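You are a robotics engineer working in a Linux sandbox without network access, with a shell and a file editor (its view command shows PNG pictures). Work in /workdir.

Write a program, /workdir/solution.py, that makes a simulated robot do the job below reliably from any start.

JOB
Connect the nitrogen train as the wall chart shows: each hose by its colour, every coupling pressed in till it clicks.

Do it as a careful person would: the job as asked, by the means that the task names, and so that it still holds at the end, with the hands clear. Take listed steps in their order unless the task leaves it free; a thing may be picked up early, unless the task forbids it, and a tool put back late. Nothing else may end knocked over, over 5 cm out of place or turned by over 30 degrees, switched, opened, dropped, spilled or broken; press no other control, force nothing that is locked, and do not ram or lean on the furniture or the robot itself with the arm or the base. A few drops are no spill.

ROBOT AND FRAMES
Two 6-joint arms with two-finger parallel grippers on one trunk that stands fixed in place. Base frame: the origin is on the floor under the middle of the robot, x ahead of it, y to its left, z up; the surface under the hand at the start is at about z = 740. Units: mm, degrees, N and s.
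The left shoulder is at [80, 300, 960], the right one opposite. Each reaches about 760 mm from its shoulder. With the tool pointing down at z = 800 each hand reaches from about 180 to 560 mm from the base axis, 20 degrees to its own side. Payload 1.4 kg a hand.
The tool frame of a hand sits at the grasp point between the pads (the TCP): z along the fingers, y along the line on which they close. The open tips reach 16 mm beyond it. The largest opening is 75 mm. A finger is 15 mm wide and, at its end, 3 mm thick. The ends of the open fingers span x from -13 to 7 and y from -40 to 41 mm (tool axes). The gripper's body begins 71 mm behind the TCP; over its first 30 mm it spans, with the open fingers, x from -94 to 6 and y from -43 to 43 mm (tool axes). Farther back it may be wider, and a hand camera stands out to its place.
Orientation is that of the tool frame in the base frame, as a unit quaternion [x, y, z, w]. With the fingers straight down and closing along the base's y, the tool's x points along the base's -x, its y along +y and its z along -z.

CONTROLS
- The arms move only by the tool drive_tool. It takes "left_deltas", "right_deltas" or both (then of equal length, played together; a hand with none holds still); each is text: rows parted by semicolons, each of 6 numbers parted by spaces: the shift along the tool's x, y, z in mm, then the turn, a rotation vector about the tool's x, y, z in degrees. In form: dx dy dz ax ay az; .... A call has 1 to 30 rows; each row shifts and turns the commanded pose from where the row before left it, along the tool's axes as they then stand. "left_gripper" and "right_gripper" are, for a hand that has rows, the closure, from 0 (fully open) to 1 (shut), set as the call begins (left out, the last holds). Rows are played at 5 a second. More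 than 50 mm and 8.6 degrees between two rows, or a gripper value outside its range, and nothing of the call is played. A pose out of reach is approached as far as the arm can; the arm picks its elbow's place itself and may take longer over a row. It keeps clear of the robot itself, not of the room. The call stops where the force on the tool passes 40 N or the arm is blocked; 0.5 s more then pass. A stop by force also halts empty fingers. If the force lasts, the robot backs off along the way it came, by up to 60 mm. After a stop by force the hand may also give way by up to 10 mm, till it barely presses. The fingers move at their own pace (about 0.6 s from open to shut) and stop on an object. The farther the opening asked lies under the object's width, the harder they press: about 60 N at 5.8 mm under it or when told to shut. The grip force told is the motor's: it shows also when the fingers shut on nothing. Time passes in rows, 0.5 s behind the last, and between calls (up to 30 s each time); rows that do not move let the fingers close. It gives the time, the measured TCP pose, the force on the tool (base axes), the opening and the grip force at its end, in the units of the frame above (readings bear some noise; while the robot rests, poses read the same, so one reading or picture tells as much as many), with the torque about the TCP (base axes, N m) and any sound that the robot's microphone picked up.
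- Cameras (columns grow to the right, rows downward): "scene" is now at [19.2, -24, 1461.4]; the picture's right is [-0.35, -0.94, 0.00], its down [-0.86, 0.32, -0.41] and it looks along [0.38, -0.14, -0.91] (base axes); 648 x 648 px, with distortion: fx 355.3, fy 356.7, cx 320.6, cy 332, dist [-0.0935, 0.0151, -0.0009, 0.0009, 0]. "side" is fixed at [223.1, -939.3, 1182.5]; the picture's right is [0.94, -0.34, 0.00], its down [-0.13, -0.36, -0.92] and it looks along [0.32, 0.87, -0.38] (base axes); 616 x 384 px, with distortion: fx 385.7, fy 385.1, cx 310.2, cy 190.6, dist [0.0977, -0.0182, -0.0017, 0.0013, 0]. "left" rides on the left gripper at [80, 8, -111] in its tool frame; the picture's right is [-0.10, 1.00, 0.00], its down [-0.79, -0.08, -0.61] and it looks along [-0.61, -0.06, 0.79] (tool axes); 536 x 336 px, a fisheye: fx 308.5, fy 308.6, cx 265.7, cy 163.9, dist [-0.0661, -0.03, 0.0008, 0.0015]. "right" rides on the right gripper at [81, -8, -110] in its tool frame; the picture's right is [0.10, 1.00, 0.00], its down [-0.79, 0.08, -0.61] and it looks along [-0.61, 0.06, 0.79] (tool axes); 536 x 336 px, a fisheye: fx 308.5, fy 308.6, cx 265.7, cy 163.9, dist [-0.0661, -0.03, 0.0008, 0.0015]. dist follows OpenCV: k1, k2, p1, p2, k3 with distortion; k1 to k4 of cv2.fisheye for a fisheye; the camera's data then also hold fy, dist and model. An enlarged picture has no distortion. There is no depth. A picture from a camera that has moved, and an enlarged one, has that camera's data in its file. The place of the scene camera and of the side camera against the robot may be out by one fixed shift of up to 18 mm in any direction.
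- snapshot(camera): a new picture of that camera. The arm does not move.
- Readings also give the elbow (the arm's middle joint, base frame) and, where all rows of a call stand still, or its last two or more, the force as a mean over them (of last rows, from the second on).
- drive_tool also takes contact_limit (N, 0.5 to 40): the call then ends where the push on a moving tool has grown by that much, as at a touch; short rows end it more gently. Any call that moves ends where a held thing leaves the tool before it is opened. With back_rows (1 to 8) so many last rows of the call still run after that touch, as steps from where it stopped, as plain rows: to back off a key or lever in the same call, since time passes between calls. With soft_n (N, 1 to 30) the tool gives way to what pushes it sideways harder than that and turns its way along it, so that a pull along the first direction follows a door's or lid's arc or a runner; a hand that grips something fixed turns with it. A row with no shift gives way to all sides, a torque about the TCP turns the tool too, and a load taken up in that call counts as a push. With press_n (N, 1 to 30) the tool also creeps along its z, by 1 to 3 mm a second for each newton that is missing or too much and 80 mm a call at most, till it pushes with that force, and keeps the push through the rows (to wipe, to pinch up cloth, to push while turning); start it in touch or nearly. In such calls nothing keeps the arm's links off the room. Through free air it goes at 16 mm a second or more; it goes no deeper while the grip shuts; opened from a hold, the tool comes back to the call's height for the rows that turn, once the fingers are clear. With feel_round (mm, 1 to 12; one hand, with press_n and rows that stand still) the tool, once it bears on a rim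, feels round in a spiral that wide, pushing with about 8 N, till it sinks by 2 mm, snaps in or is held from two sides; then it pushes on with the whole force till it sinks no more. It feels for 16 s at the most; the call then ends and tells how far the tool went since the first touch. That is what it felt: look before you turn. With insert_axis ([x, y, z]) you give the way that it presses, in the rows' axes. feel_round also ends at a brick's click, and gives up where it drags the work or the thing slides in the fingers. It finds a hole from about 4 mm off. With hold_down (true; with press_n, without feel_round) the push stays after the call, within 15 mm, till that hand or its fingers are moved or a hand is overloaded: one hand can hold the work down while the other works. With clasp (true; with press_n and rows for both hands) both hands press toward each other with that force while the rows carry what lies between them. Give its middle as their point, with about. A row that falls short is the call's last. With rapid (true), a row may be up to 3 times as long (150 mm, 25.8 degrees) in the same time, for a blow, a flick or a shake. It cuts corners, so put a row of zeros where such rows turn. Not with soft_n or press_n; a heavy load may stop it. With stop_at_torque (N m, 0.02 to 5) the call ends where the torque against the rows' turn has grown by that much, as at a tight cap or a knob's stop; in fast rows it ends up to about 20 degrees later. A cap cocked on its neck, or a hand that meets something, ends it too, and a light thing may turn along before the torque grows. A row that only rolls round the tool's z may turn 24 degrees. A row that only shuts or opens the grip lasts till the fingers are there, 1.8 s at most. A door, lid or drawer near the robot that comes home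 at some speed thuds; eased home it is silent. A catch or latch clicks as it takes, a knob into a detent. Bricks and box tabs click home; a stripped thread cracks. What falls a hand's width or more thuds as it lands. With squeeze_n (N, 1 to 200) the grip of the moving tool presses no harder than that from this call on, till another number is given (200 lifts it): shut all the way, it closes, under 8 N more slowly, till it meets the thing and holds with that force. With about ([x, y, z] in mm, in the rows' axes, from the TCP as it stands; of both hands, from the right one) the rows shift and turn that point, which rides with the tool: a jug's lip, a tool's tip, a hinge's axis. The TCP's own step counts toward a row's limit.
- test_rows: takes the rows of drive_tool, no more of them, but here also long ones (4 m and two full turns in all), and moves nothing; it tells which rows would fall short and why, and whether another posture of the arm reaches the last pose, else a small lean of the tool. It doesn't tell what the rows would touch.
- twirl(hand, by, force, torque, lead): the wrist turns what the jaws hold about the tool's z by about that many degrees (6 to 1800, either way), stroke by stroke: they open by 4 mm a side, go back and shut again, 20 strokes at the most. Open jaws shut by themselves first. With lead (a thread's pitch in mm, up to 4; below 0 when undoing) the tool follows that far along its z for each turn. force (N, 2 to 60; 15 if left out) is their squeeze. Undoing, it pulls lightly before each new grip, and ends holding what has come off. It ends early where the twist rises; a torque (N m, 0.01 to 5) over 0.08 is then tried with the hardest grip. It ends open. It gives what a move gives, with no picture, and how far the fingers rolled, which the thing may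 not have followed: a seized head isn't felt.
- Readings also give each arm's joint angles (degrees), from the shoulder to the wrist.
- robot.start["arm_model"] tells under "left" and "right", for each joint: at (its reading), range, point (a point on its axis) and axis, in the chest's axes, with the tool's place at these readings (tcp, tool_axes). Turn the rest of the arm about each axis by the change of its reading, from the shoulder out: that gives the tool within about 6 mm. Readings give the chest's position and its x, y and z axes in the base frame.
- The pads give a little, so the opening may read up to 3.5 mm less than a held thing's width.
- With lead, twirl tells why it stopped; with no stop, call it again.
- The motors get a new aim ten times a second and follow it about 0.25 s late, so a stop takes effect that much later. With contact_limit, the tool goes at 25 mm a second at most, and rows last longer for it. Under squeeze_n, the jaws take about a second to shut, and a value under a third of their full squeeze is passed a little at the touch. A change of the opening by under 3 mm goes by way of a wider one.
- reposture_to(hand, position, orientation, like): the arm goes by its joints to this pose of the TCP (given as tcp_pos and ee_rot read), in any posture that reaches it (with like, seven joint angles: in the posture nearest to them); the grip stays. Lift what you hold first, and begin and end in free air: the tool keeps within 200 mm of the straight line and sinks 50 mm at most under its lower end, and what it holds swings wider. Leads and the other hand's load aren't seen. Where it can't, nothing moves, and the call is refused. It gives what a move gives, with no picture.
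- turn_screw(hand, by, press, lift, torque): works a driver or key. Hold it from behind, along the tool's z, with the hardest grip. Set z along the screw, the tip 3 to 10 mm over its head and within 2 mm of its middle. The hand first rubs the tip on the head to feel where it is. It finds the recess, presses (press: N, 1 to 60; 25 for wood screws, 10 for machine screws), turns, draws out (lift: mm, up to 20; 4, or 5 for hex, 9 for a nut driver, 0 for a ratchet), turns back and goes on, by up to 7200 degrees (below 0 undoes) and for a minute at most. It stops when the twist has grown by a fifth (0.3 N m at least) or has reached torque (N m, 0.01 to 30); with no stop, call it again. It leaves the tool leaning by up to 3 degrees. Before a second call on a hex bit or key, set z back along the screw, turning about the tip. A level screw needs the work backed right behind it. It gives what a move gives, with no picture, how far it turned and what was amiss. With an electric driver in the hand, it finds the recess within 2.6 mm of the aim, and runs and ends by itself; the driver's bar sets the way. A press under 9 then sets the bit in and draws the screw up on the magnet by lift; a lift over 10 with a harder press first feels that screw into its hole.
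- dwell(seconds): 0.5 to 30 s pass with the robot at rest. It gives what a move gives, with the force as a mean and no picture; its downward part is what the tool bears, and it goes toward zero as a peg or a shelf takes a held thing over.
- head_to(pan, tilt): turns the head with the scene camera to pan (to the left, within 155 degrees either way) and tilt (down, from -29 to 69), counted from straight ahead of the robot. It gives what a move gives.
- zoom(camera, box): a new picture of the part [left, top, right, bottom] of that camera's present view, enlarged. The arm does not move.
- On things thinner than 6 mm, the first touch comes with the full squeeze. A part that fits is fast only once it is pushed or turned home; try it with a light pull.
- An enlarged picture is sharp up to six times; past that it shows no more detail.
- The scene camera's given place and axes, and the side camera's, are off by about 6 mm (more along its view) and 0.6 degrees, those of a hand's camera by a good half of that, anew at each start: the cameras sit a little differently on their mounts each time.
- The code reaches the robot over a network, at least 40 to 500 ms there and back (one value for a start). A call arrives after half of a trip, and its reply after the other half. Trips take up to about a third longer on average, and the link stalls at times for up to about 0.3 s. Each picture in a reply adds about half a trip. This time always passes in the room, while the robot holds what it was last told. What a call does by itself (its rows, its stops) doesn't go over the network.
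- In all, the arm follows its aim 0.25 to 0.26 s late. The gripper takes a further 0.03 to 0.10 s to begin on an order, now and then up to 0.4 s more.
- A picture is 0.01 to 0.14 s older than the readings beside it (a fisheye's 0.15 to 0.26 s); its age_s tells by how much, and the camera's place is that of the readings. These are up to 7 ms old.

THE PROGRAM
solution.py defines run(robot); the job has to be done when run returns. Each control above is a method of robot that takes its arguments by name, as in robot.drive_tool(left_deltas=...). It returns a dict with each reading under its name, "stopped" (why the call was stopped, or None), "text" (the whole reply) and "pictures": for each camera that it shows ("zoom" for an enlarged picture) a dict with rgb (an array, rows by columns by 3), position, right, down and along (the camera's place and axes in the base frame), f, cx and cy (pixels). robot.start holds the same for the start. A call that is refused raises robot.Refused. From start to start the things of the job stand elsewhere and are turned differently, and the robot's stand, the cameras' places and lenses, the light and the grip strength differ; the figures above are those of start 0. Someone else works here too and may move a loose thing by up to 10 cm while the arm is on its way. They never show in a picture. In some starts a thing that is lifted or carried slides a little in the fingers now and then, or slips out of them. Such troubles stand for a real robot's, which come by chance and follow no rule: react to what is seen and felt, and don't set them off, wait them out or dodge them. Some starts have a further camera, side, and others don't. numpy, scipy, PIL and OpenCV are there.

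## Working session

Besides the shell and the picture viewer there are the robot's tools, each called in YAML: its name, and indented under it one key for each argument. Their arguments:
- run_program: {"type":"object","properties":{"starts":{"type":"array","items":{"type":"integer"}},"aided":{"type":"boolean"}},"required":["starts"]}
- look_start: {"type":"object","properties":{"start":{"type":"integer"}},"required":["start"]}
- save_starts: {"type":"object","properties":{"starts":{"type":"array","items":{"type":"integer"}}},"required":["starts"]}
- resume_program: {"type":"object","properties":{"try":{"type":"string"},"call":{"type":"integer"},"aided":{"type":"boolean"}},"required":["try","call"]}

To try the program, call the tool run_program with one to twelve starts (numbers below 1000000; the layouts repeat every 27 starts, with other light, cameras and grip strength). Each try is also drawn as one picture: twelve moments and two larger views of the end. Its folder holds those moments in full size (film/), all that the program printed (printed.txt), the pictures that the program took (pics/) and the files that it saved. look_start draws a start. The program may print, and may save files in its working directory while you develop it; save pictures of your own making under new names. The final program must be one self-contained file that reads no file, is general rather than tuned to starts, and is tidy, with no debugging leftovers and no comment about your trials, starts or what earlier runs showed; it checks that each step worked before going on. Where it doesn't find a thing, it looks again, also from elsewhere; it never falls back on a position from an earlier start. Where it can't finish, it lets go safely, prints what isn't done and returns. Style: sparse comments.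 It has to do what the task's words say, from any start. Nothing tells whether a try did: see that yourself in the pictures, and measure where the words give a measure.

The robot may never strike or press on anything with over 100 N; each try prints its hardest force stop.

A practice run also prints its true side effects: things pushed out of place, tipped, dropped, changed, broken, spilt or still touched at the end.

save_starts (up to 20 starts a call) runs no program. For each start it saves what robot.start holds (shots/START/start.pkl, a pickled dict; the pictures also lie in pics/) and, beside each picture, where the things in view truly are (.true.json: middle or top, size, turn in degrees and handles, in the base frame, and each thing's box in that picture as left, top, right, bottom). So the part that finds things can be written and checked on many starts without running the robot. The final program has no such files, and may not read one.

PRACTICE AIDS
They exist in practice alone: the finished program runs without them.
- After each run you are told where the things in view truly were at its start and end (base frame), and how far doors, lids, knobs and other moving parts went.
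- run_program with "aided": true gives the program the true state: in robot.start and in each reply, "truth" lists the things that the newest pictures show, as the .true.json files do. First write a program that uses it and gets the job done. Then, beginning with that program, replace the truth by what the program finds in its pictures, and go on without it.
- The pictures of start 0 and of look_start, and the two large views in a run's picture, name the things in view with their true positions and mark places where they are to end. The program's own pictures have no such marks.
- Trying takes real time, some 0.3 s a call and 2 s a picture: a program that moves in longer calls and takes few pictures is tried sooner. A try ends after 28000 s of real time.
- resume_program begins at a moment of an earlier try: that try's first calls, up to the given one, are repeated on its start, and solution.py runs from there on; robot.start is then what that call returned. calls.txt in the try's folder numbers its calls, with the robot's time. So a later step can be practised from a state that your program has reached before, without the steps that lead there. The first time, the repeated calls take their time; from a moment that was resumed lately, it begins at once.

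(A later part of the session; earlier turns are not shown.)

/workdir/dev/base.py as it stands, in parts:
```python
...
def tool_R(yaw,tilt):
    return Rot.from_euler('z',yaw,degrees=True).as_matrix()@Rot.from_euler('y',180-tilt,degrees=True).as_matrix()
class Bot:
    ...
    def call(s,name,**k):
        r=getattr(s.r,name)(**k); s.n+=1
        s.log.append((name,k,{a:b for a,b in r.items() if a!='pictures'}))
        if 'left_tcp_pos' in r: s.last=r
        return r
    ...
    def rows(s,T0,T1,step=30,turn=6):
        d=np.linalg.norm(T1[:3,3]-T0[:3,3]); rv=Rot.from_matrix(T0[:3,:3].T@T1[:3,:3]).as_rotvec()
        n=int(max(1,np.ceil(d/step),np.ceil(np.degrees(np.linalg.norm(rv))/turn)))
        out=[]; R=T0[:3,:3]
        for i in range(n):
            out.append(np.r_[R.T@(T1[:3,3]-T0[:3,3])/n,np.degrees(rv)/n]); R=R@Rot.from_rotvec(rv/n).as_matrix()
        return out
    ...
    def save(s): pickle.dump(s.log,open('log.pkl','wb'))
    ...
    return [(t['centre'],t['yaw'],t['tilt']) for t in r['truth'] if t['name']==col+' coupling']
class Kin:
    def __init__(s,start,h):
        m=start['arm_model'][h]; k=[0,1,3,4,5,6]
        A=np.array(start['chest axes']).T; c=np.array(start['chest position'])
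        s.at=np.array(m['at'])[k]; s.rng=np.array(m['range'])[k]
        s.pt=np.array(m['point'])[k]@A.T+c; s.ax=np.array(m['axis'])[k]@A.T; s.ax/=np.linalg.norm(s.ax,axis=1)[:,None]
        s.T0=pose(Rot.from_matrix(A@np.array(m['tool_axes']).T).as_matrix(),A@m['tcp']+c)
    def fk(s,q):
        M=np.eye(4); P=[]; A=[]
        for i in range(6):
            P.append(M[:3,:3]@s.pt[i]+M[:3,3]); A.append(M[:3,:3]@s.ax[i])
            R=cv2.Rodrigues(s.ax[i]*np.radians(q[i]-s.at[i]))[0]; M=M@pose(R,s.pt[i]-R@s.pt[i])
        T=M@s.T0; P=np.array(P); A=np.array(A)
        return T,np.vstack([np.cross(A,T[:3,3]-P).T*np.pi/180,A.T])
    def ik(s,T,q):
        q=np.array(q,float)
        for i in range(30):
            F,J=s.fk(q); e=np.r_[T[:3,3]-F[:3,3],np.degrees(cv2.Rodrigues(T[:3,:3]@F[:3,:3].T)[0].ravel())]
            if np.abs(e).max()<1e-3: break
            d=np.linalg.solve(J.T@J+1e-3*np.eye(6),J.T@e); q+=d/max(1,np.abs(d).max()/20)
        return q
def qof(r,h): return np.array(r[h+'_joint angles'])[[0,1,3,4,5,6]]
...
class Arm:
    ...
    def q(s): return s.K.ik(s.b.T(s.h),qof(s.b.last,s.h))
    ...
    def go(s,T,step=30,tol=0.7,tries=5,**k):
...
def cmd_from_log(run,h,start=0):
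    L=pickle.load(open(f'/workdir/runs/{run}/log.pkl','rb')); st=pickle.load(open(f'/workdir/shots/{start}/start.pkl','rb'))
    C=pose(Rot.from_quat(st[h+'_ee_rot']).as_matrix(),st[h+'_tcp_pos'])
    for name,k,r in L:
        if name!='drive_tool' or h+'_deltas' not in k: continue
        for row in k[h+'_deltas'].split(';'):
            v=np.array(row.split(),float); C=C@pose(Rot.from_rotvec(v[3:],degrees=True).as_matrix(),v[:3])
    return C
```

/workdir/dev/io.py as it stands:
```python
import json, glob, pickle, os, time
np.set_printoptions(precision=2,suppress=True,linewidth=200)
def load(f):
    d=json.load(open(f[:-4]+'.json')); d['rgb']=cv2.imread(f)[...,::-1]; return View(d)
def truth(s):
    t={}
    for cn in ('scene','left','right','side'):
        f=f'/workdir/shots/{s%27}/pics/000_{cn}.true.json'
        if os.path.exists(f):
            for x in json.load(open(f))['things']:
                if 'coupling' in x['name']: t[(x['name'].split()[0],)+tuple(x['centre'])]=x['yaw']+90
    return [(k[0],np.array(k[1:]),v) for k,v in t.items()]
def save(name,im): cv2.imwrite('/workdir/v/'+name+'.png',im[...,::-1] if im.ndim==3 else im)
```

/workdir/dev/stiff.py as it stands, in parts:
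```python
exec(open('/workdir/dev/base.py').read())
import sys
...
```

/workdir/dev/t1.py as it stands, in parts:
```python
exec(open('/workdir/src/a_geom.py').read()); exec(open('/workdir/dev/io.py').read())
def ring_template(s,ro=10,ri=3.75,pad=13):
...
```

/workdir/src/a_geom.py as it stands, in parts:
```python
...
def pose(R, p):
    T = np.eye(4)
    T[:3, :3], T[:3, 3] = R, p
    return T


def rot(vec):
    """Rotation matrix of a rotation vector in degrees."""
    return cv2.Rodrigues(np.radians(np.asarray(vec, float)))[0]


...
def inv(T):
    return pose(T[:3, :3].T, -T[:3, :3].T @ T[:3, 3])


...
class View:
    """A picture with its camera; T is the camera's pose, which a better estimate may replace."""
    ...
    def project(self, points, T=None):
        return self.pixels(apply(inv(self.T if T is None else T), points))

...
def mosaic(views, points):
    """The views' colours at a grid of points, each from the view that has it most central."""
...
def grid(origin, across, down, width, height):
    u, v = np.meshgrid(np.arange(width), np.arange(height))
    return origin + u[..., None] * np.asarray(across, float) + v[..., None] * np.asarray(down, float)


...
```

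View /workdir/v/b.png

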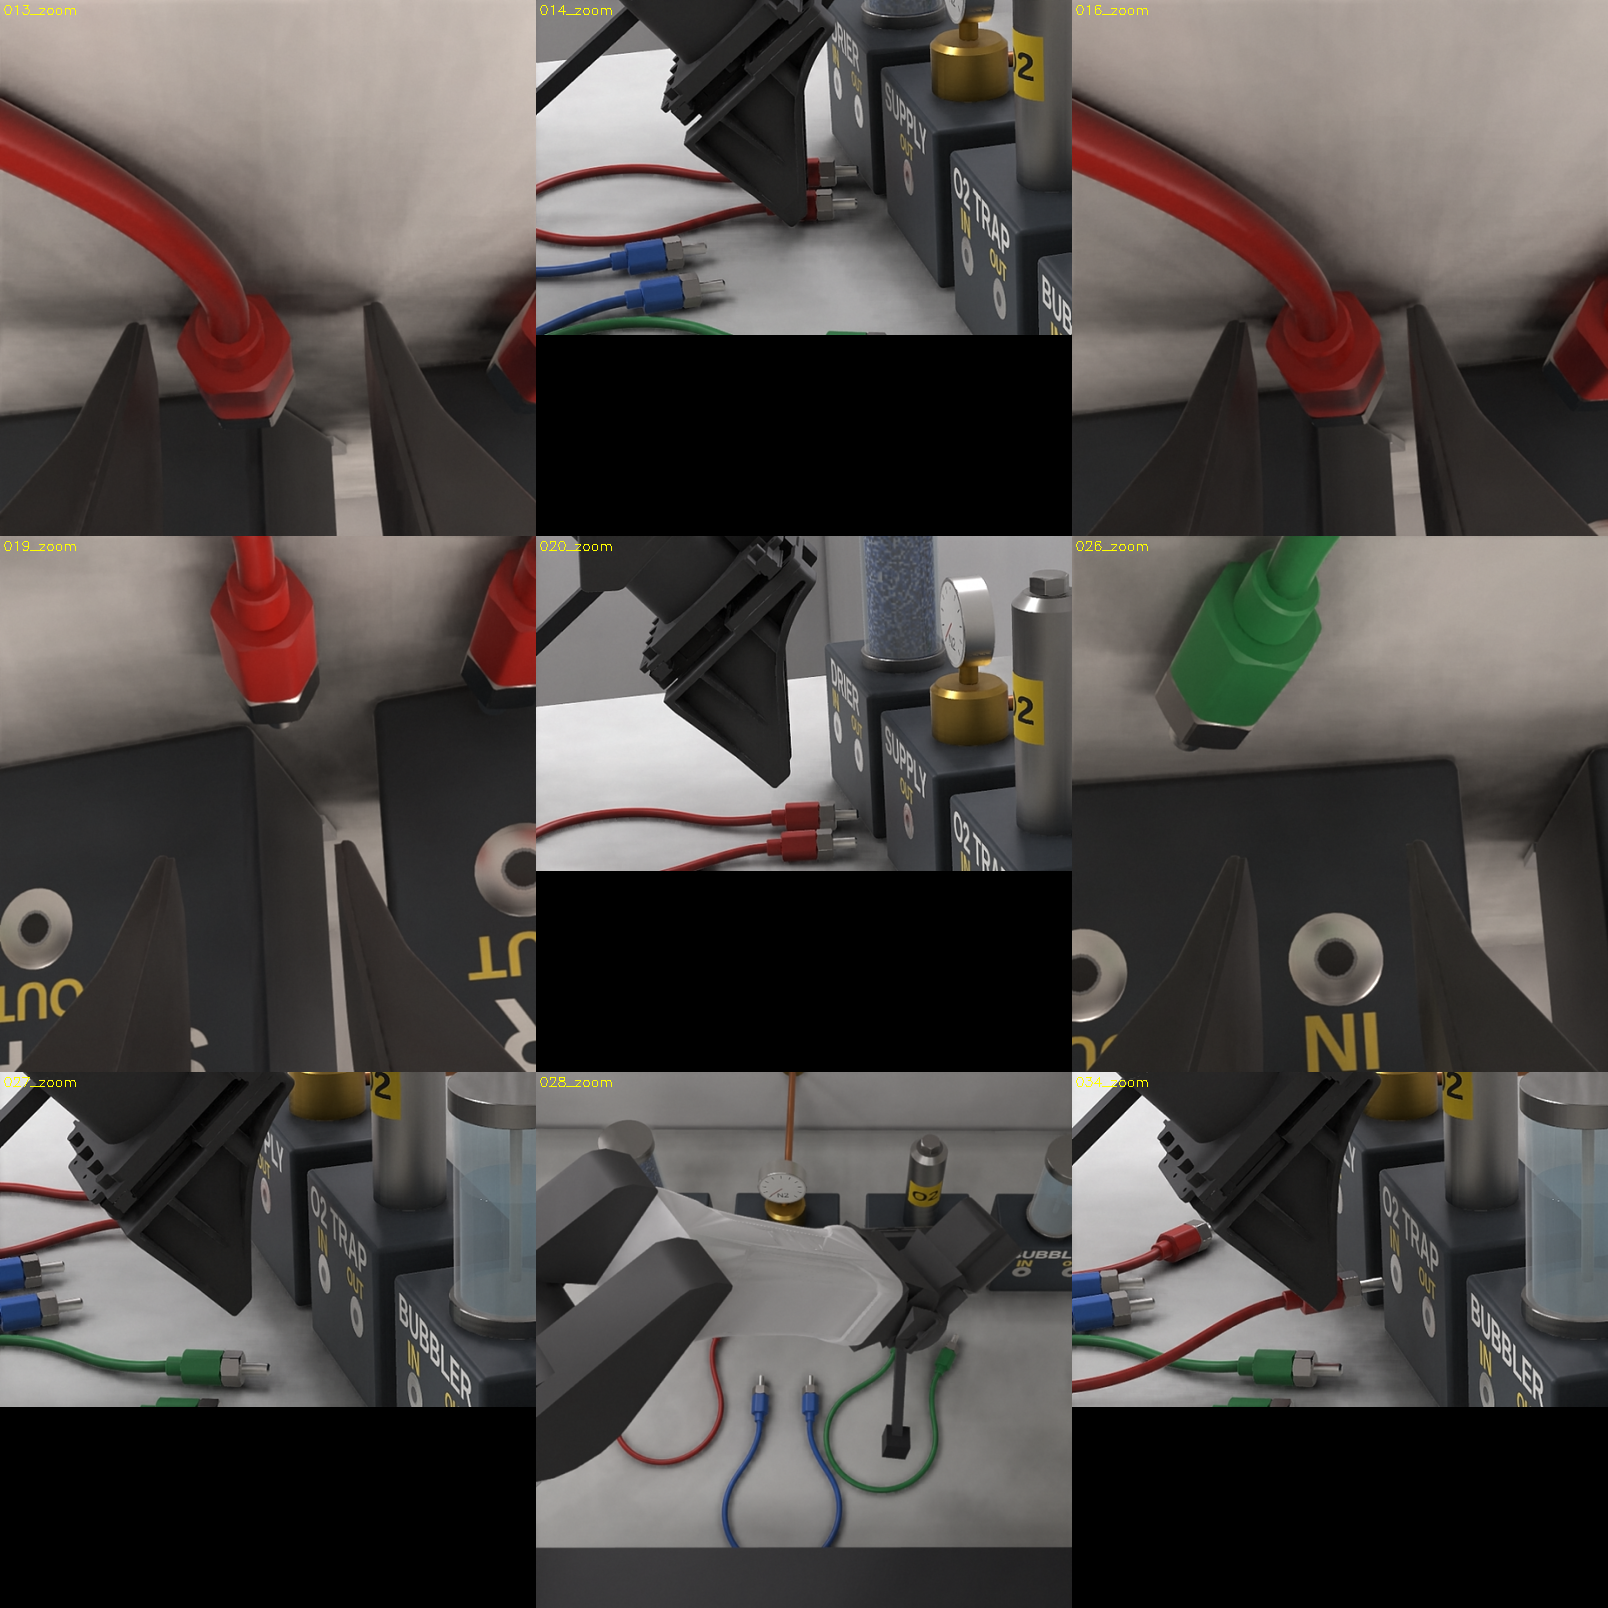

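```bash
cd /workdir; cat > dev/t2.py <<'EOF'
exec(open('/workdir/src/a_geom.py').read()); exec(open('/workdir/dev/io.py').read())
src=open('/workdir/dev/base.py').read(); exec(src[src.index('class Kin'):src.index('FRIC=')]); Rot=Rotation
OFF=-np.r_[0,np.cumsum([52,109,109,52,83,52,83,52,109])]
def ring_template(s,ro=9.7,ri=3.75,pad=12):
    n=int(pad/s); r=np.hypot(*np.meshgrid(np.arange(-n,n+1),np.arange(-n,n+1)))*s
    return (np.clip((ro-r)/s+.5,0,1)*np.clip((r-ri)/s+.5,0,1)).astype(np.float32)
def peaks(g,P,thr):
    t=ring_template(.5); m=cv2.matchTemplate(g,t,cv2.TM_CCOEFF_NORMED); n=t.shape[0]//2
    pk=np.argwhere((m==ndimage.maximum_filter(m,31))&(m>thr)); out=[]
    for i,j in pk:
        if 0<i<m.shape[0]-1 and 0<j<m.shape[1]-1:
            di=.5*(m[i-1,j]-m[i+1,j])/(m[i-1,j]-2*m[i,j]+m[i+1,j]); dj=.5*(m[i,j-1]-m[i,j+1])/(m[i,j-1]-2*m[i,j]+m[i,j+1])
            out.append((P[i+n,j+n]+di*(P[1,0]-P[0,0])+dj*(P[0,1]-P[0,0]),m[i,j]))
    return out
DATA={}
for s,(X,Y) in {0:(460,213),5:(556,276),6:(503,419)}.items():
    d=f'/workdir/runs/014_start{s}'; L=pickle.load(open(d+'/log.pkl','rb')); st=pickle.load(open(f'/workdir/shots/{s}/start.pkl','rb'))
    R=np.c_[np.full(10,X),Y+OFF,np.full(10,782.)]
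    for h in ('left','right'):
        K=Kin(st,h); obs=[]
        for f in sorted(glob.glob(d+f'/pics/*{h}.png'))[1:]:
            n=int(os.path.basename(f)[:3]); r=L[n-1][2]
            if h+'_tcp_pos' not in r: r=L[n-2][2]
            T=pose(Rot.from_quat(r[h+'_ee_rot']).as_matrix(),r[h+'_tcp_pos']); q=K.ik(T,qof(r,h))
            v=load(f); y0=v.T[1,3]
            P=grid(np.array([X,y0+330,840.]),[0,-.5,0],[0,0,-.5],1320,240); im,ok=mosaic([v],P)
            pk=peaks(im.min(2).astype(np.float32),P,0.72)
            if not pk: print('none',f); continue
            Q=np.array([p for p,_ in pk]); D=np.linalg.norm(Q[:,None]-R[None],axis=2); k=D.argmin(1); g=D.min(1)<28
            print(s,h,n,'q',q.round(0),'dy',(Q-R[k])[g,1].round(0),'dz',(Q-R[k])[g,2].round(0),len(Q)-g.sum())
            v.rgb=None; obs.append(dict(q=q,T=T,v=v,k=k[g],uv=v.project(Q[g]),M=inv(T)@v.T))
        DATA[s,h]=obs
pickle.dump({k:[{a:(b.__dict__ if a=='v' else b) for a,b in o.items()} for o in v] for k,v in DATA.items()},open('/workdir/dev/t2.pkl','wb'))
EOF
python3 dev/t2.py
```

```text
0 left 12 q [ 56.  34.  98.  43. 132.  82.] dy [ -6. -13.] dz [ 2. -3.] 1
0 left 14 q [ 16.  -7. 152.  -5. 104.  15.] dy [ -8.  -7.  -6.  -9. -11.] dz [ 5.  3.  1. -2. -3.] 0
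0 left 17 q [  9.   4. 137.  15.  82. -18.] dy [ -2.  -3.  -7. -14.] dz [ 3.  1. -3. -7.] 1
0 left 19 q [ 40.  12. 144. -12. 111.  25.] dy [ -9.  -7.  -6.  -9. -12. -18. -23.] dz [ 7.  6.  4.  2.  1. -1. -2.] 0
0 left 22 q [ 13.   1. 148. -10.  99.  10.] dy [-5.] dz [3.] 0
0 left 24 q [ 41.  18. 120.  38. 131.  84.] dy [ -7. -15. -18.] dz [ 6. -0. -2.] 0
0 left 26 q [ 14.   9. 139.  10. 103.  28.] dy [-1. -3. -7.] dz [ 2.  1. -3.] 1
0 left 29 q [ 35.  12. 136.  15. 129.  64.] dy [-6. -6. -9.] dz [-0. -2. -5.] 0
0 left 31 q [ 16.  -1. 155. -16.  90.  -0.] dy [ -6. -10.] dz [ 0. -3.] 0
0 left 33 q [ -1.  -8. 121.  36.  89.  -1.] dy [-2. -3. -8.] dz [ 2.  1. -3.] 1
0 left 36 q [-46.  -5.  98.  83.  90.  -2.] dy [ -7. -10.] dz [-1. -4.] 0
0 left 38 q [-46.  -5.  98.  83.  90.  -2.] dy [-3. -7.] dz [3. 0.] 0
0 right 44 q [ 41.  27. 111.  38. 115.  80.] dy [13. 10. 10.] dz [16.  0. -2.] 0
0 right 47 q [ 51.  17. 126.   4. 118.  35.] dy [6. 7. 7. 7.] dz [15. 12. 10.  7.] 0
0 right 49 q [ 41.  21. 126.  -1. 116.  33.] dy [15. 15. 15. 16.] dz [17. 14. 10.  7.] 0
0 right 52 q [-14.   2. 138.  15.  84. -12.] dy [18. 17. 17. 16. 16. 15.] dz [16.  9.  6.  1. -3. -8.] 2
0 right 54 q [-17.   7. 144. -12.  79. -13.] dy [14. 13.  9.] dz [11.  4. -4.] 0
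0 right 57 q [  3.  -9. 155.  -8.  92.   2.] dy [20. 19. 18. 17. 17. 16.] dz [17.  9.  6. -0. -4. -9.] 2
0 right 59 q [ 28.  -3. 147.  -6.  95.   5.] dy [13. 13. 12. 11. 11. 11.] dz [23. 17.  7.  2. -1. -6.] 1
0 right 61 q [-47.  -5.  98.  83.  89.  -2.] dy [21. 19. 18. 17. 16.] dz [18. 10.  7.  1. -3.] 2Traceback (most recent call last):
  File "/workdir/dev/t2.py", line 22, in <module>
    n=int(os.path.basename(f)[:3]); r=L[n-1][2]
                                      ~^^^^^
IndexError: list index out of range
```

```bash
cd /workdir; head -20 runs/014_start0/calls.txt | cut -c1-150; python3 -c "
import pickle
L=pickle.load(open('runs/014_start0/log.pkl','rb'))
print([(i,l[0][:4],'left_tcp_pos' in l[2]) for i,l in enumerate(L)][:20]); print(L[3][2].keys())"
```

```text
1 2.2 s drive_tool
2 4.5 s drive_tool
3 5.8 s head_to
4 6.0 s snapshot
5 6.2 s zoom
6 6.5 s zoom
7 6.8 s zoom
8 9.3 s drive_tool
9 11.2 s drive_tool
10 11.4 s snapshot
11 13.7 s drive_tool
12 13.9 s snapshot
13 16.2 s drive_tool
14 16.4 s snapshot
15 19.0 s drive_tool
16 19.1 s snapshot
17 21.7 s drive_tool
18 21.9 s snapshot
19 23.6 s drive_tool
20 23.8 s snapshot
[(0, 'driv', True), (1, 'driv', True), (2, 'head', True), (3, 'snap', False), (4, 'zoom', False), (5, 'zoom', False), (6, 'zoom', False), (7, 'driv', True), (8, 'driv', True), (9, 'snap', False), (10, 'driv', True), (11, 'snap', False), (12, 'driv', True), (13, 'snap', False), (14, 'driv', True), (15, 'snap', False), (16, 'driv', True), (17, 'snap', False), (18, 'driv', True), (19, 'snap', False)]
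dict_keys(['stopped', 'text', 'taken', 'truth'])
```

```bash
cd /workdir; sed -i "s|for f in sorted(glob.glob(d+f'/pics/\*{h}.png'))\[1:\]:|idx=[i for i,l in enumerate(L) if l[0]=='snapshot' and l[1]['camera']==h]\n        for f,n in zip(sorted(glob.glob(d+f'/pics/*{h}.png'))[1:],idx):|; s|n=int(os.path.basename(f)\[:3\]); r=L\[n-1\]\[2\]|r=L[n-1][2]|" dev/t2.py; python3 dev/t2.py; python3 -c "
import pickle
L=pickle.load(open('runs/014_start0/log.pkl','rb'))
print(L[3][2]); print(L[7][2]['text'])"
```

```text
0 left 9 q [ 13.   9. 141.   6.  95.  12.] dy [ -6. -13.] dz [ 2. -3.] 1
0 left 11 q [ 56.  34.  98.  43. 132.  82.] dy [ -8.  -7.  -6.  -9. -11.] dz [ 5.  3.  1. -2. -3.] 0
0 left 13 q [ 16.  -7. 152.  -5. 104.  15.] dy [ -2.  -3.  -7. -14.] dz [ 3.  1. -3. -7.] 1
0 left 15 q [ 50.  33. 111.   6. 120.  41.] dy [ -9.  -7.  -6.  -9. -12. -18. -23.] dz [ 7.  6.  4.  2.  1. -1. -2.] 0
0 left 17 q [  9.   4. 137.  15.  82. -18.] dy [-5.] dz [3.] 0
0 left 19 q [ 40.  12. 144. -12. 111.  25.] dy [ -7. -15. -18.] dz [ 6. -0. -2.] 0
0 left 21 q [ 13.   1. 148. -10.  99.  10.] dy [-1. -3. -7.] dz [ 2.  1. -3.] 1
0 left 23 q [ 41.  18. 120.  38. 131.  84.] dy [-6. -6. -9.] dz [-0. -2. -5.] 0
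0 left 25 q [ 14.   9. 139.  10. 103.  28.] dy [ -6. -10.] dz [ 0. -3.] 0
0 left 27 q [ 13.   4. 151. -16.  99.  10.] dy [-2. -3. -8.] dz [ 2.  1. -3.] 1
0 left 29 q [ 35.  12. 136.  15. 129.  64.] dy [ -7. -10.] dz [-1. -4.] 0
0 left 31 q [ 16.  -1. 155. -16.  90.  -0.] dy [-3. -7.] dz [3. 0.] 0
0 right 36 q [ 30.  14. 131.  14. 102.  28.] dy [13. 10. 10.] dz [16.  0. -2.] 0
0 right 38 q [ 26.   2. 140.  16. 126.  56.] dy [6. 7. 7. 7.] dz [15. 12. 10.  7.] 0
0 right 40 q [ 36.  10. 144. -15.  92.   2.] dy [15. 15. 15. 16.] dz [17. 14. 10.  7.] 0
0 right 42 q [ 46.  16. 124.   8. 119.  37.] dy [18. 17. 17. 16. 16. 15.] dz [16.  9.  6.  1. -3. -8.] 2
0 right 44 q [ 41.  27. 111.  38. 115.  80.] dy [14. 13.  9.] dz [11.  4. -4.] 0
0 right 46 q [ 51.  17. 126.   4. 118.  35.] dy [20. 19. 18. 17. 17. 16.] dz [17.  9.  6. -0. -4. -9.] 2
0 right 48 q [ 41.  21. 126.  -1. 116.  33.] dy [13. 13. 12. 11. 11. 11.] dz [23. 17.  7.  2. -1. -6.] 1
0 right 50 q [ 48.  18. 130.  -4. 113.  29.] dy [21. 19. 18. 17. 16.] dz [18. 10.  7.  1. -3.] 2
0 right 52 q [-14.   2. 138.  15.  84. -12.] dy [ -8.  -8.  -9. -10. -10. -11. -12.] dz [14. 12. 11.  9.  8.  7.  6.] 0
0 right 54 q [-17.   7. 144. -12.  79. -13.] dy [ -9. -10. -10. -11. -12. -12. -13.] dz [16. 13. 11. 10.  8.  6.  4.] 0
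0 right 56 q [  3.  -9. 155.  -8.  92.   2.] dy [-2. -2. -1.  1.  4.] dz [17. 17. 17. 17. 17.] 0
0 right 58 q [ 28.  -3. 147.  -6.  95.   5.] dy [ 9. 10. 10. 11. 12. 13.] dz [24. 20. 18. 15. 13. 10.] 0
5 left 9 q [ -1.  18. 121.  16.  90.  -1.] dy [-16.] dz [21.] 0
5 left 11 q [ 28.  13. 137. -12.  82.  -9.] dy [23.] dz [8.] 4
5 left 13 q [ 35.  29. 110.  -0.  86.  -4.] dy [22.] dz [15.] 2
5 left 15 q [ 37.  17. 122.   6. 114.  29.] dy [17. 18.] dz [18. -0.] 4
5 left 17 q [  2.  11. 130.  18. 103.  31.] dy [-20. -21.] dz [19. 17.] 0
5 left 19 q [ -1.  12. 141.  -7.  64. -32.] dy [-16.] dz [18.] 1
5 left 21 q [ -2.  -7. 154. -10.  89.  -1.] dy [] dz [] 3
5 left 23 q [ -7.  10. 132.   0.  70. -24.] dy [-19. -16. -15.] dz [20. 18. 17.] 0
5 left 25 q [ 49.  32.  98.  40. 113.  66.] dy [17.] dz [17.] 4
5 left 27 q [ 29.   9. 143. -11. 109.  22.] dy [24.] dz [8.] 2
5 left 29 q [ -7.  -5. 152.  -6.  75. -18.] dy [] dz [] 3
5 left 31 q [ 34.  14. 134.   8. 126.  53.] dy [20. 22.] dz [19.  0.] 1
5 right 36 q [ -1.  12. 128.  14.  90.  -0.] dy [-17. -18. -20. -19. -24. -22.] dz [-1. -2. -3. -3. -4. -3.] 0
5 right 38 q [ 39.  41.  93.  40. 131.  80.] dy [-14. -13. -14.] dz [ 4.  1. -0.] 0
5 right 40 q [ -1.  15. 136. -12.  97.   8.] dy [-16. -16. -17. -18. -19. -20.] dz [-0. -1. -1. -2. -2. -2.] 0
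5 right 42 q [-11.  14. 139. -16.  83.  -8.] dy [-15. -17. -18. -20. -21. -24.] dz [ 0. -1. -1. -1. -2. -2.] 0
5 right 44 q [  2.  16. 124.  15.  84. -12.] dy [-13. -14. -17. -18.] dz [ 1. -0. -3. -4.] 0
5 right 46 q [ 42.   9. 136.  -4. 109.  22.] dy [-17. -16. -17. -17. -18. -18. -21.] dz [ 3.  2.  1.  1.  0. -0. -1.] 0
5 right 48 q [ 12.   3. 143.  -7.  98.  10.] dy [-17. -17. -19. -18. -19. -22. -21.] dz [-0. -1. -2. -1. -2. -3. -2.] 0
5 right 50 q [ 39.  28. 114.   8. 120.  41.] dy [-16. -15. -15. -16. -18. -22.] dz [ 4.  3.  2. -1. -3. -5.] 0
5 right 52 q [  4.  17. 113.  24.  88.  -6.] dy [-16. -17. -17. -19. -21. -20.] dz [ 1.  1.  0. -1. -1. -1.] 0
5 right 54 q [  4.  21. 131. -14.  93.   3.] dy [-13. -14. -16. -15. -18. -21. -23.] dz [ 1.  1. -0.  0. -1. -1. -1.] 0
5 right 56 q [ -2.   5. 144.  -6.  68. -26.] dy [-19. -17. -16. -20. -18.] dz [-2. -2. -2. -2. -2.] 0
5 right 58 q [ 14.   8. 144. -10.  72. -21.] dy [-16. -15. -21. -20. -18.] dz [-1. -1. -1. -2. -1.] 0
6 left 9 q [ 19.  10. 133.  13.  98.  17.] dy [ 1.  1. 10.] dz [ -8. -11. -24.] 3
6 left 11 q [ 39.  22. 115.  36. 131.  80.] dy [-9. -2.  6. 10. 16.] dz [ 16.   8.  -1.  -5. -11.] 0
6 left 13 q [ 42.  17. 136.   2. 125.  50.] dy [-2.  2.  7. 16.] dz [  6.  -2. -10. -19.] 3
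6 left 15 q [ -6. -13. 155.  -4.  86.  -4.] dy [] dz [] 6
6 left 17 q [ -0.   7. 141.  10. 100.  24.] dy [-2.  1.] dz [-22. -25.] 2
6 left 19 q [ -7.   5. 152. -19.  81. -10.] dy [-0.] dz [-28.] 5
6 left 21 q [ 41.  18. 123.   5. 116.  33.] dy [ 1.  3.  7. 10. 15. 19.] dz [  8.   1.  -5.  -9. -13. -16.] 3
6 left 23 q [ 11.  11. 145. -16.  74. -19.] dy [-3.  0.  6.] dz [-21. -24. -27.] 3
6 left 25 q [ 27.  13. 128.  18. 104.  32.] dy [2. 2. 5. 9.] dz [  1.  -2.  -9. -16.] 4
6 left 27 q [ -8.   3. 147. -11.  85.  -6.] dy [11.  7. -1. -5. -6.] dz [-24. -24. -25. -26. -26.] 1
6 left 29 q [-20.   9. 142.  -6.  65. -32.] dy [  8.   4.  -4. -10.] dz [-21. -22. -24. -26.] 1
6 left 31 q [ 45.  17. 120.  34. 131.  75.] dy [-6.  7. 11. 17. 21.] dz [ 19.   2.  -2.  -9. -13.] 0
6 right 36 q [ -2.  15. 133.   7.  89.  -2.] dy [ 24. -25. -20. -18. -13.] dz [12. 12. 11. 11. 11.] 0
6 right 38 q [ 37.  17. 141. -18.  98.   9.] dy [-11.  -6.  -4.  -2.  -1.] dz [21. 16. 14. 11.  9.] 0
6 right 40 q [  0.  10. 147. -15.  73. -20.] dy [-23. -16. -12.] dz [14. 13. 12.] 0
6 right 42 q [ 35.  25. 125.  -6. 112.  28.] dy [-9. -7. -4. -2.  0.  1.  2.] dz [20. 18. 14. 12.  9.  7.  2.] 0
6 right 44 q [ 35.  19. 118.  24. 106.  37.] dy [-8. -6. -3.  1.  4.] dz [22. 20. 16. 11.  4.] 0
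6 right 46 q [ -6.   0. 149.  -9.  78. -14.] dy [-19. -21. -15.] dz [14. 14. 14.] 1
6 right 48 q [ 41.  14. 124.   8. 116.  33.] dy [-6. -4. -1.  0.  3.  4.  5.] dz [23. 20. 16. 14. 10.  8.  3.] 0
6 right 50 q [-10.  -3. 147.  -2.  68. -26.] dy [-16. -24.] dz [14. 14.] 1
6 right 52 q [ 13.  12. 134.  10.  99.  20.] dy [-15. -13. -10.  -5.] dz [15. 14. 13. 10.] 0
6 right 54 q [ 19.  -0. 146.  -6. 103.  15.] dy [-17. -13. -11.  -8.  -6.  -3.] dz [22. 20. 19. 16. 15. 13.] 0
6 right 56 q [-13.  15. 139.  -0.  55. -49.] dy [-19. -25.  24.] dz [10.  9.  9.] 0
6 right 58 q [ -2.   5. 145.  -8.  70. -23.] dy [-23. -16. -11.] dz [14. 14. 14.] 0
{'stopped': None, 'text': 'taken', 'taken': '', 'truth': [{'name': 'blue hose', 'centre': [230.0, 51.0, 743.0], 'corners': [[308.0, 77.0, 747.0], [185.0, 90.0, 743.0], [186.0, 12.0, 743.0], [309.0, 27.0, 747.0]], 'top_z': 747.0}, {'name': 'blue coupling', 'centre': [332.0, 77.0, 747.0], 'size': [17.0, 15.0, 49.0], 'yaw': -90.0, 'tilt': 91, 'foot_top_z': [740.0, 755.0]}, {'name': 'blue coupling', 'centre': [332.0, 27.0, 747.0], 'size': [17.0, 15.0, 49.0], 'yaw': -89.0, 'tilt': 91, 'foot_top_z': [740.0, 755.0]}, {'name': 'red hose', 'centre': [329.0, 166.0, 743.0], 'corners': [[295.0, 215.0, 743.0], [276.0, 140.0, 743.0], [398.0, 122.0, 747.0], [411.0, 171.0, 747.0]], 'top_z': 747.0}, {'name': 'red coupling', 'centre': [434.0, 165.0, 747.0], 'size': [17.0, 15.0, 49.0], 'yaw': -105.0, 'tilt': 91, 'foot_top_z': [740.0, 755.0]}, {'name': 'red coupling', 'centre': [421.0, 116.0, 747.0], 'size': [17.0, 15.0, 49.0], 'yaw': -105.0, 'tilt': 91, 'foot_top_z': [740.0, 755.0]}, {'name': 'yellow hose', 'centre': [261.0, -318.0, 743.0], 'corners': [[324.0, -265.0, 747.0], [205.0, -299.0, 743.0], [234.0, -371.0, 743.0], [343.0, -312.0, 747.0]], 'top_z': 747.0},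 {'name': 'yellow coupling', 'centre': [346.0, -256.0, 747.0], 'size': [17.0, 15.0, 49.0], 'yaw': -68.0, 'tilt': 91, 'foot_top_z': [740.0, 755.0]}, {'name': 'yellow coupling', 'centre': [364.0, -303.0, 747.0], 'size': [17.0, 15.0, 49.0], 'yaw': -68.0, 'tilt': 91, 'foot_top_z': [740.0, 755.0]}, {'name': 'green hose', 'centre': [301.0, -46.0, 743.0], 'corners': [[278.0, 9.0, 743.0], [244.0, -60.0, 743.0], [360.0, -103.0, 747.0], [383.0, -58.0, 747.0]], 'top_z': 747.0}, {'name': 'green coupling', 'centre': [404.0, -68.0, 747.0], 'size': [17.0, 15.0, 49.0], 'yaw': -116.0, 'tilt': 91, 'foot_top_z': [740.0, 755.0]}, {'name': 'green coupling', 'centre': [381.0, -113.0, 747.0], 'size': [17.0, 15.0, 49.0], 'yaw': -116.0, 'tilt': 91, 'foot_top_z': [740.0, 755.0]}, {'name': 'black hose', 'centre': [287.0, -476.0, 743.0], 'corners': [[345.0, -418.0, 747.0], [229.0, -463.0, 743.0], [265.0, -531.0, 743.0], [368.0, -462.0, 747.0]], 'top_z': 747.0}, {'name': 'black coupling', 'centre': [366.0, -407.0, 747.0], 'size': [17.0, 15.0, 49.0], 'yaw': -63.0, 'tilt': 91, 'foot_top_z': [740.0, 755.0]}, {'name': 'black coupling', 'centre': [389.0, -452.0, 747.0], 'size': [17.0, 15.0, 49.0], 'yaw': -62.0, 'tilt': 91, 'foot_top_z': [740.0, 755.0]}, {'name': 'funnel', 'centre': [-60.0, 690.0, 962.0], 'size': [135.0, 115.0, 125.0], 'yaw': -160.0, 'tilt': 0, 'foot_top_z': [900.0, 1025.0]}]}
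time: 9.3
left_tcp_pos: [381.7, 297.0, 956.0]
left_ee_rot: [-0.004, 0.964, -0.009, 0.267]
left_force: [-1.1, 0.8, 0.9]
left_wrist_torque: [-0.02, 0.08, 0.06]
left_gripper_width: 38.0
left_gripper_force: 0.0
left_joint angles: [0.0, -7.3, 0.0, 119.5, 36.9, 89.1, 0.7]
left_elbow: [46.9, 299.9, 1222.0]
right_tcp_pos: [206.3, -458.0, 1028.3]
right_ee_rot: [0.382, 0.923, -0.019, 0.036]
right_force: [-0.7, 1.9, -1.5]
right_wrist_torque: [0.02, 0.05, 0.0]
right_gripper_width: 75.0
right_gripper_force: 0.0
right_joint angles: [-46.7, -6.1, 0.0, 98.7, 82.7, 90.3, -1.6]
right_elbow: [54.0, -294.0, 1222.9]
left joints allow a turn about the tool's z of: [120.0, -120.0]
chest position: [0.1, 0.0, 960.1]
chest axes: [[1.0, 0.0, 0.0], [0.0, 1.0, 0.0], [0.0, 0.0, 1.0]]
head pan, tilt: [-8.0, 57.9]
```

```bash
cd /workdir; python3 - <<'EOF'
s=open('dev/t2.py').read()
s=s.replace("""D=np.linalg.norm(Q[:,None]-R[None],axis=2); k=D.argmin(1); g=D.min(1)<28""","""best=None
            for dy in np.arange(-45,46,3):
              for dz in np.arange(-36,37,3):
                for sl in np.arange(-.14,.15,.02):
                  for sc in (-.06,-.03,0,.03,.06):
                    u=R[:,1]-y0; Z=R+np.c_[0*u,dy+sc*u,dz+sl*u]
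                    D=np.linalg.norm(Q[:,None]-Z[None],axis=2); c=np.minimum(D.min(1),8).sum()+np.hypot(dy,dz)*.05
                    if best is None or c<best[0]: best=(c,D)
            D=best[1]; k=D.argmin(1); g=D.min(1)<8""").replace("1320,240","1320,300").replace("840.]","857.]").replace("            print(s,h,n,","            0 and print(s,h,n,")
open('dev/t2.py','w').write(s)
EOF
time python3 dev/t2.py
cat > dev/t3.py <<'EOF'
exec(open('/workdir/src/a_geom.py').read()); exec(open('/workdir/dev/io.py').read())
src=open('/workdir/dev/base.py').read(); exec(src[src.index('class Kin'):src.index('FRIC=')]); Rot=Rotation
OFF=-np.r_[0,np.cumsum([52,109,109,52,83,52,83,52,109])]
D=pickle.load(open('/workdir/dev/t2.pkl','rb'))
for s,(X,Y) in {0:(460,213),5:(556,276),6:(503,419)}.items():
    st=pickle.load(open(f'/workdir/shots/{s}/start.pkl','rb'))
    for h in ('left','right'):
        for o in D[s,h]:
            v=View.__new__(View); v.__dict__=o['v']; o['v']=v
    K={h:Kin(st,h) for h in ('left','right')}
    def cam(h,o,p):
        T=K[h].fk(o['q']+p[:6])[0]; return T@pose(rot(p[9:12]),p[6:9])@o['M'] if 0 else T@o['M']@pose(rot(p[9:12]),p[6:9])
    def res(p,show=False):
        R=np.c_[X+p[0]+np.radians(p[2])*(OFF+360),Y+p[1]+OFF,np.full(10,782.)]; out=[]
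        for h,pp in (('left',p[3:15]),('right',p[15:27])):
            for o in D[s,h]:
                if len(o['k'])<2: continue
                e=o['v'].project(R[o['k']],cam(h,o,pp))-o['uv']; out.append(e.ravel())
                if show: print(h,o['q'].round(),e.mean(0),e.std(0),len(e))
        pr=np.r_[[15,15,1],np.tile([2]*6+[2]*3+[.4]*3,2)]
        return np.concatenate(out+[p/pr])
    r=least_squares(res,np.zeros(27),loss='soft_l1'); p=r.x
    print(s,p[:3],'\n',p[3:15],'\n',p[15:]); res(p,True)
EOF
python3 dev/t3.py
```

```text
0 [-21.84 -11.71   1.7 ] 
 [ 1.61  0.36  1.25 -0.21 -0.11  2.41  0.36  6.15  0.41  0.09 -0.08 -0.19] 
 [-1.39  0.33  0.94  3.93  0.18  0.4   0.67  6.29 -6.15 -0.1  -0.06 -0.11]
left [ 13.   9. 141.   6.  95.  12.] [0.48 0.41] [0.46 0.09] 2
left [ 56.  34.  98.  43. 132.  82.] [-0.07 -0.22] [0.25 0.48] 5
left [ 16.  -7. 152.  -5. 104.  15.] [-0.24  0.06] [0.11 0.31] 4
left [ 50.  33. 111.   6. 120.  41.] [ 0.1  -0.31] [0.19 0.15] 7
left [ 40.  12. 144. -12. 111.  25.] [0.03 0.13] [0.21 0.1 ] 3
left [ 13.   1. 148. -10.  99.  10.] [0.   0.18] [0.13 0.29] 3
left [ 41.  18. 120.  38. 131.  84.] [0.24 0.66] [0.2  0.42] 3
left [ 14.   9. 139.  10. 103.  28.] [-1.48 -0.92] [0.16 0.26] 2
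left [ 13.   4. 151. -16.  99.  10.] [-0.2  -0.31] [0.36 0.41] 3
left [ 35.  12. 136.  15. 129.  64.] [0.3  0.84] [0.09 0.3 ] 2
left [ 16.  -1. 155. -16.  90.  -0.] [0.11 0.04] [0.07 0.23] 2
right [ 30.  14. 131.  14. 102.  28.] [ 0.09 -0.18] [0.1  0.59] 3
right [ 26.   2. 140.  16. 126.  56.] [0.13 0.21] [0.26 0.35] 4
right [ 36.  10. 144. -15.  92.   2.] [-0.21 -0.34] [0.6  0.06] 4
right [ 46.  16. 124.   8. 119.  37.] [-0.09  0.46] [0.24 0.09] 8
right [ 41.  27. 111.  38. 115.  80.] [ 0.22 -0.5 ] [0.37 0.12] 3
right [ 51.  17. 126.   4. 118.  35.] [-0.22 -0.66] [0.08 0.22] 8
right [ 41.  21. 126.  -1. 116.  33.] [1.51 0.35] [0.54 0.18] 7
right [ 48.  18. 130.  -4. 113.  29.] [-1.17 -0.2 ] [0.13 0.35] 7
right [-14.   2. 138.  15.  84. -12.] [ 0.25 -0.01] [0.2  0.12] 7
right [-17.   7. 144. -12.  79. -13.] [ 0.06 -0.33] [0.13 0.11] 7
right [  3.  -9. 155.  -8.  92.   2.] [-0.97  0.39] [0.34 0.42] 5
right [ 28.  -3. 147.  -6.  95.   5.] [0.54 0.63] [0.3  0.28] 6
5 [-5.05  2.54 -1.93] 
 [-0.93  1.01  0.55  2.93  2.14  0.47  1.15  7.8  -1.3  -0.02  0.66  0.15] 
 [ 1.35 -0.31  0.8  -1.06 -0.75 -0.43  0.74  0.39 -0.96 -0.05  0.5   0.13]
left [ 28.  13. 137. -12.  82.  -9.] [ 0.7  -0.41] [0.46 0.62] 5
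left [ 35.  29. 110.  -0.  86.  -4.] [-0.24  0.17] [0.33 0.4 ] 3
left [ 37.  17. 122.   6. 114.  29.] [ 0.6  -1.15] [0.11 0.48] 6
left [  2.  11. 130.  18. 103.  31.] [-0.72  0.02] [0.18 0.16] 2
left [ -1.  12. 141.  -7.  64. -32.] [-1.77 -0.73] [0.46 0.66] 2
left [ -2.  -7. 154. -10.  89.  -1.] [0.38 1.48] [0.19 0.49] 3
left [ -7.  10. 132.   0.  70. -24.] [-0.99  0.33] [0.21 0.5 ] 3
left [ 49.  32.  98.  40. 113.  66.] [-0.55  0.06] [0.34 0.45] 5
left [ 29.   9. 143. -11. 109.  22.] [-1.26 -1.31] [0.08 0.54] 3
left [ -7.  -5. 152.  -6.  75. -18.] [1.29 1.74] [0.32 0.47] 3
left [ 34.  14. 134.   8. 126.  53.] [0.58 1.28] [0.17 0.08] 3
right [ -1.  12. 128.  14.  90.  -0.] [0.8  0.74] [0.15 0.54] 6
right [ 39.  41.  93.  40. 131.  80.] [-1.06 -0.04] [0.37 0.47] 3
right [ -1.  15. 136. -12.  97.   8.] [0.1  0.08] [0.62 0.23] 6
right [-11.  14. 139. -16.  83.  -8.] [ 0.04 -0.9 ] [0.2  0.55] 6
right [  2.  16. 124.  15.  84. -12.] [-2.02  0.21] [0.02 0.06] 4
right [ 42.   9. 136.  -4. 109.  22.] [-0.05  0.04] [0.24 0.17] 7
right [ 12.   3. 143.  -7.  98.  10.] [0.59 0.85] [0.28 0.18] 7
right [ 39.  28. 114.   8. 120.  41.] [-0.04  0.54] [0.45 1.01] 6
right [  4.  17. 113.  24.  88.  -6.] [ 0.21 -0.07] [0.42 0.4 ] 6
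right [  4.  21. 131. -14.  93.   3.] [-0.56 -1.25] [0.39 0.24] 7
right [ -2.   5. 144.  -6.  68. -26.] [0.48 0.46] [0.24 0.44] 5
right [ 14.   8. 144. -10.  72. -21.] [-0.39 -0.58] [0.25 0.43] 5
6 [ 11.9  -32.91   3.06] 
 [ 2.25 -0.34  0.43 -5.26 -2.91 -1.19  1.18  4.18 -6.63  0.05  0.15  0.03] 
 [-3.25  0.53  0.63  2.3  -0.04 -0.65  0.16  5.07 -1.15 -0.3   0.18  0.09]
left [ 19.  10. 133.  13.  98.  17.] [0.13 0.09] [0.54 0.2 ] 6
left [ 39.  22. 115.  36. 131.  80.] [-0.04  0.13] [0.16 0.05] 5
left [ 42.  17. 136.   2. 125.  50.] [0.21 0.26] [0.16 0.21] 7
left [ -6. -13. 155.  -4.  86.  -4.] [-0.08  0.26] [0.04 0.32] 6
left [ -0.   7. 141.  10. 100.  24.] [-0.22  1.02] [0.36 0.06] 4
left [ -7.   5. 152. -19.  81. -10.] [-0.02  0.18] [0.08 0.42] 6
left [ 41.  18. 123.   5. 116.  33.] [ 0.12 -0.94] [0.16 0.19] 8
left [ 11.  11. 145. -16.  74. -19.] [-0.35 -0.35] [0.29 0.51] 6
left [ 27.  13. 128.  18. 104.  32.] [-0.12 -0.09] [0.19 0.22] 7
left [ -8.   3. 147. -11.  85.  -6.] [-0.15  0.11] [0.03 0.32] 6
left [-20.   9. 142.  -6.  65. -32.] [ 0.38 -0.28] [0.3  0.44] 5
left [ 45.  17. 120.  34. 131.  75.] [0.13 0.04] [0.09 0.12] 5
right [ -2.  15. 133.   7.  89.  -2.] [1.2  0.26] [0.31 0.43] 5
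right [ 37.  17. 141. -18.  98.   9.] [ 0.09 -0.22] [0.42 0.1 ] 5
right [  0.  10. 147. -15.  73. -20.] [ 0.32 -0.45] [0.03 0.27] 3
right [ 35.  25. 125.  -6. 112.  28.] [-0.06 -0.11] [0.27 0.2 ] 7
right [ 35.  19. 118.  24. 106.  37.] [-0.4  -0.83] [0.34 0.25] 5
right [ -6.   0. 149.  -9.  78. -14.] [0.13 0.14] [0.29 0.24] 4
right [ 41.  14. 124.   8. 116.  33.] [ 0.14 -0.01] [0.07 0.11] 7
right [-10.  -3. 147.  -2.  68. -26.] [-0.26  0.24] [0.02 0.22] 3
right [ 13.  12. 134.  10.  99.  20.] [-0.12  1.14] [0.04 0.14] 4
right [ 19.  -0. 146.  -6. 103.  15.] [-0.28  0.58] [0.25 0.21] 6
right [-13.  15. 139.  -0.  55. -49.] [ 0.48 -0.15] [0.13 0.3 ] 3
right [ -2.   5. 145.  -8.  70. -23.] [-1.52 -0.46] [0.39 0.03] 3
real	1m27.395s
user	1m27.417s
sys	0m0.248s
```

```bash
cd /workdir
cat > dev/e8.py <<'EOF'
def run(robot):
    b=Bot(robot); st=robot.start
    A={h:Arm(b,h,st) for h in ('left','right')}
    P={'left':[400,250,830],'right':[420,-40,830]}
    for h,sg in (('left',1),('right',-1)):
        A[h].go(pose(tool_R(0,30),[380,sg*300,950]),tries=1,grip=0.5)
        A[h].go(pose(tool_R(0,42),P[h]),tries=1)
    q0={h:A[h].q() for h in A}; out=[]
    seq=np.r_[np.arange(0,1.7,.2),np.arange(1.4,-1.7,-.2),np.arange(-1.4,1.7,.4),-1.6,1.6,0,0]
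    for d in seq:
        k={}
        for h in A:
            T=A[h].K.fk(q0[h]+d*np.array([.6,1,-1,1,1,1]))[0]; r=b.rows(A[h].C,T,1000) ; 
            D=np.linalg.inv(A[h].C)@T; row=np.r_[D[:3,3],Rot.from_matrix(D[:3,:3]).as_rotvec(degrees=True)]
            k[h+'_deltas']=' '.join(f'{x:.3f}' for x in row); A[h].C=T
        r=b.call('drive_tool',**k)
        out.append(np.r_[d,A['left'].q()-q0['left'],A['right'].q()-q0['right'],r['left_force']])
    np.save('fr.npy',np.array(out)); b.save()
EOF
cat dev/base.py dev/e8.py > solution.py
```

```text
(no output)
```

run_program:
  starts: [5,6]

```text
start 5: the program ran to its end; ended at 39 s after 41 calls; force stops 0; side effects: none; picture: runs/015_start5/film.png
truly, at the start (base frame, mm): blue hose middle [391.0, 27.0, 743.0]; blue coupling middle [483.0, 76.0, 747.0], turned -76.0 degrees; blue coupling middle [495.0, 27.0, 747.0], turned -76.0 degrees; red hose middle [370.0, 266.0, 743.0]; red coupling middle [465.0, 222.0, 747.0], turned -129.0 degrees; red coupling middle [433.0, 183.0, 747.0], turned -129.0 degrees; yellow hose middle [430.0, -153.0, 749.0]; yellow coupling middle [534.0, -183.0, 747.0], turned -125.0 degrees; yellow coupling middle [505.0, -224.0, 747.0], turned -125.0 degrees; green hose middle [381.0, -140.0, 743.0]; green coupling middle [454.0, -65.0, 747.0], turned -58.0 degrees; green coupling middle [481.0, -107.0, 747.0], turned -58.0 degrees; black hose middle [420.0, -291.0, 743.0]; black coupling middle [524.0, -278.0, 747.0], turned -97.0 degrees; black coupling middle [518.0, -327.0, 747.0], turned -97.0 degrees
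truly, at the end (base frame, mm): blue hose middle [391.0, 27.0, 743.0]; blue coupling middle [483.0, 76.0, 747.0], turned -76.0 degrees; blue coupling middle [495.0, 27.0, 747.0], turned -76.0 degrees; red hose middle [370.0, 266.0, 743.0]; red coupling middle [465.0, 222.0, 747.0], turned -129.0 degrees; red coupling middle [433.0, 183.0, 747.0], turned -129.0 degrees; yellow hose middle [430.0, -153.0, 749.0]; yellow coupling middle [534.0, -183.0, 747.0], turned -125.0 degrees; yellow coupling middle [505.0, -224.0, 747.0], turned -125.0 degrees; green hose middle [381.0, -140.0, 743.0]; green coupling middle [454.0, -65.0, 747.0], turned -58.0 degrees; green coupling middle [481.0, -107.0, 747.0], turned -58.0 degrees; black hose middle [420.0, -291.0, 743.0]; black coupling middle [524.0, -278.0, 747.0], turned -97.0 degrees; black coupling middle [518.0, -327.0, 747.0], turned -97.0 degrees
   1 0 err [0.9 0.3 0.5] [ 0.1 -0.2 -0.1] F [4.1, 0.0, 1.2]
   2 0 err [ 0.8 -0.6  0.7] [0.1 0.1 0.1] F [-0.1, -0.1, 1.7]
   3 0 err [1.4 2.2 6.3] [ 0.8 -1.1  0.5] F [-0.3, -0.9, 1.7]
   4 0 err [-1.1  0.3 -1.6] [0.4 0.1 0.2] F [0.5, -1.1, 0.9]

start 6: the program ran to its end; ended at 46 s after 41 calls; force stops 0; side effects: none; picture: runs/015_start6/film.png
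truly, at the start (base frame, mm): blue hose middle [335.0, 160.0, 751.0]; blue coupling middle [425.0, 221.0, 747.0], turned -69.0 degrees; blue coupling middle [443.0, 174.0, 747.0], turned -69.0 degrees; red hose middle [318.0, 322.0, 743.0]; red coupling middle [399.0, 389.0, 747.0], turned -64.0 degrees; red coupling middle [420.0, 344.0, 747.0], turned -64.0 degrees; yellow hose middle [240.0, -107.0, 745.0]; yellow coupling middle [339.0, -62.0, 747.0], turned -77.0 degrees; yellow coupling middle [339.0, -111.0, 748.0], turned -78.0 degrees; green hose middle [263.0, 145.0, 743.0]; green coupling middle [364.0, 115.0, 747.0], turned -121.0 degrees; green coupling middle [338.0, 72.0, 747.0], turned -121.0 degrees; black hose middle [297.0, -179.0, 743.0]; black coupling middle [393.0, -220.0, 747.0], turned -127.0 degrees; black coupling middle [363.0, -260.0, 747.0], turned -127.0 degrees
truly, at the end (base frame, mm): blue hose middle [335.0, 160.0, 751.0]; blue coupling middle [425.0, 221.0, 747.0], turned -69.0 degrees; blue coupling middle [443.0, 174.0, 747.0], turned -69.0 degrees; red hose middle [318.0, 322.0, 743.0]; red coupling middle [399.0, 389.0, 747.0], turned -64.0 degrees; red coupling middle [420.0, 344.0, 747.0], turned -64.0 degrees; yellow hose middle [240.0, -107.0, 745.0]; yellow coupling middle [339.0, -62.0, 747.0], turned -77.0 degrees; yellow coupling middle [339.0, -111.0, 748.0], turned -78.0 degrees; green hose middle [263.0, 145.0, 743.0]; green coupling middle [364.0, 115.0, 747.0], turned -121.0 degrees; green coupling middle [338.0, 72.0, 747.0], turned -121.0 degrees; black hose middle [297.0, -179.0, 743.0]; black coupling middle [393.0, -220.0, 747.0], turned -127.0 degrees; black coupling middle [363.0, -260.0, 747.0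], turned -127.0 degrees
   1 0 err [-0.2  1.5  1. ] [0.6 0.3 0.3] F [4.4, -0.8, 2.0]
   2 0 err [-2.  -0.5 -0.7] [0.1 0.5 0.1] F [-0.4, 1.2, 2.2]
   3 0 err [0.1 0.  0. ] [ 0.1  0.2 -0.1] F [3.0, -1.5, 2.1]
   4 0 err [ 0.4 -1.9 -0.6] [ 0.3  0.3 -0. ] F [-2.8, -4.0, 0.6]
```

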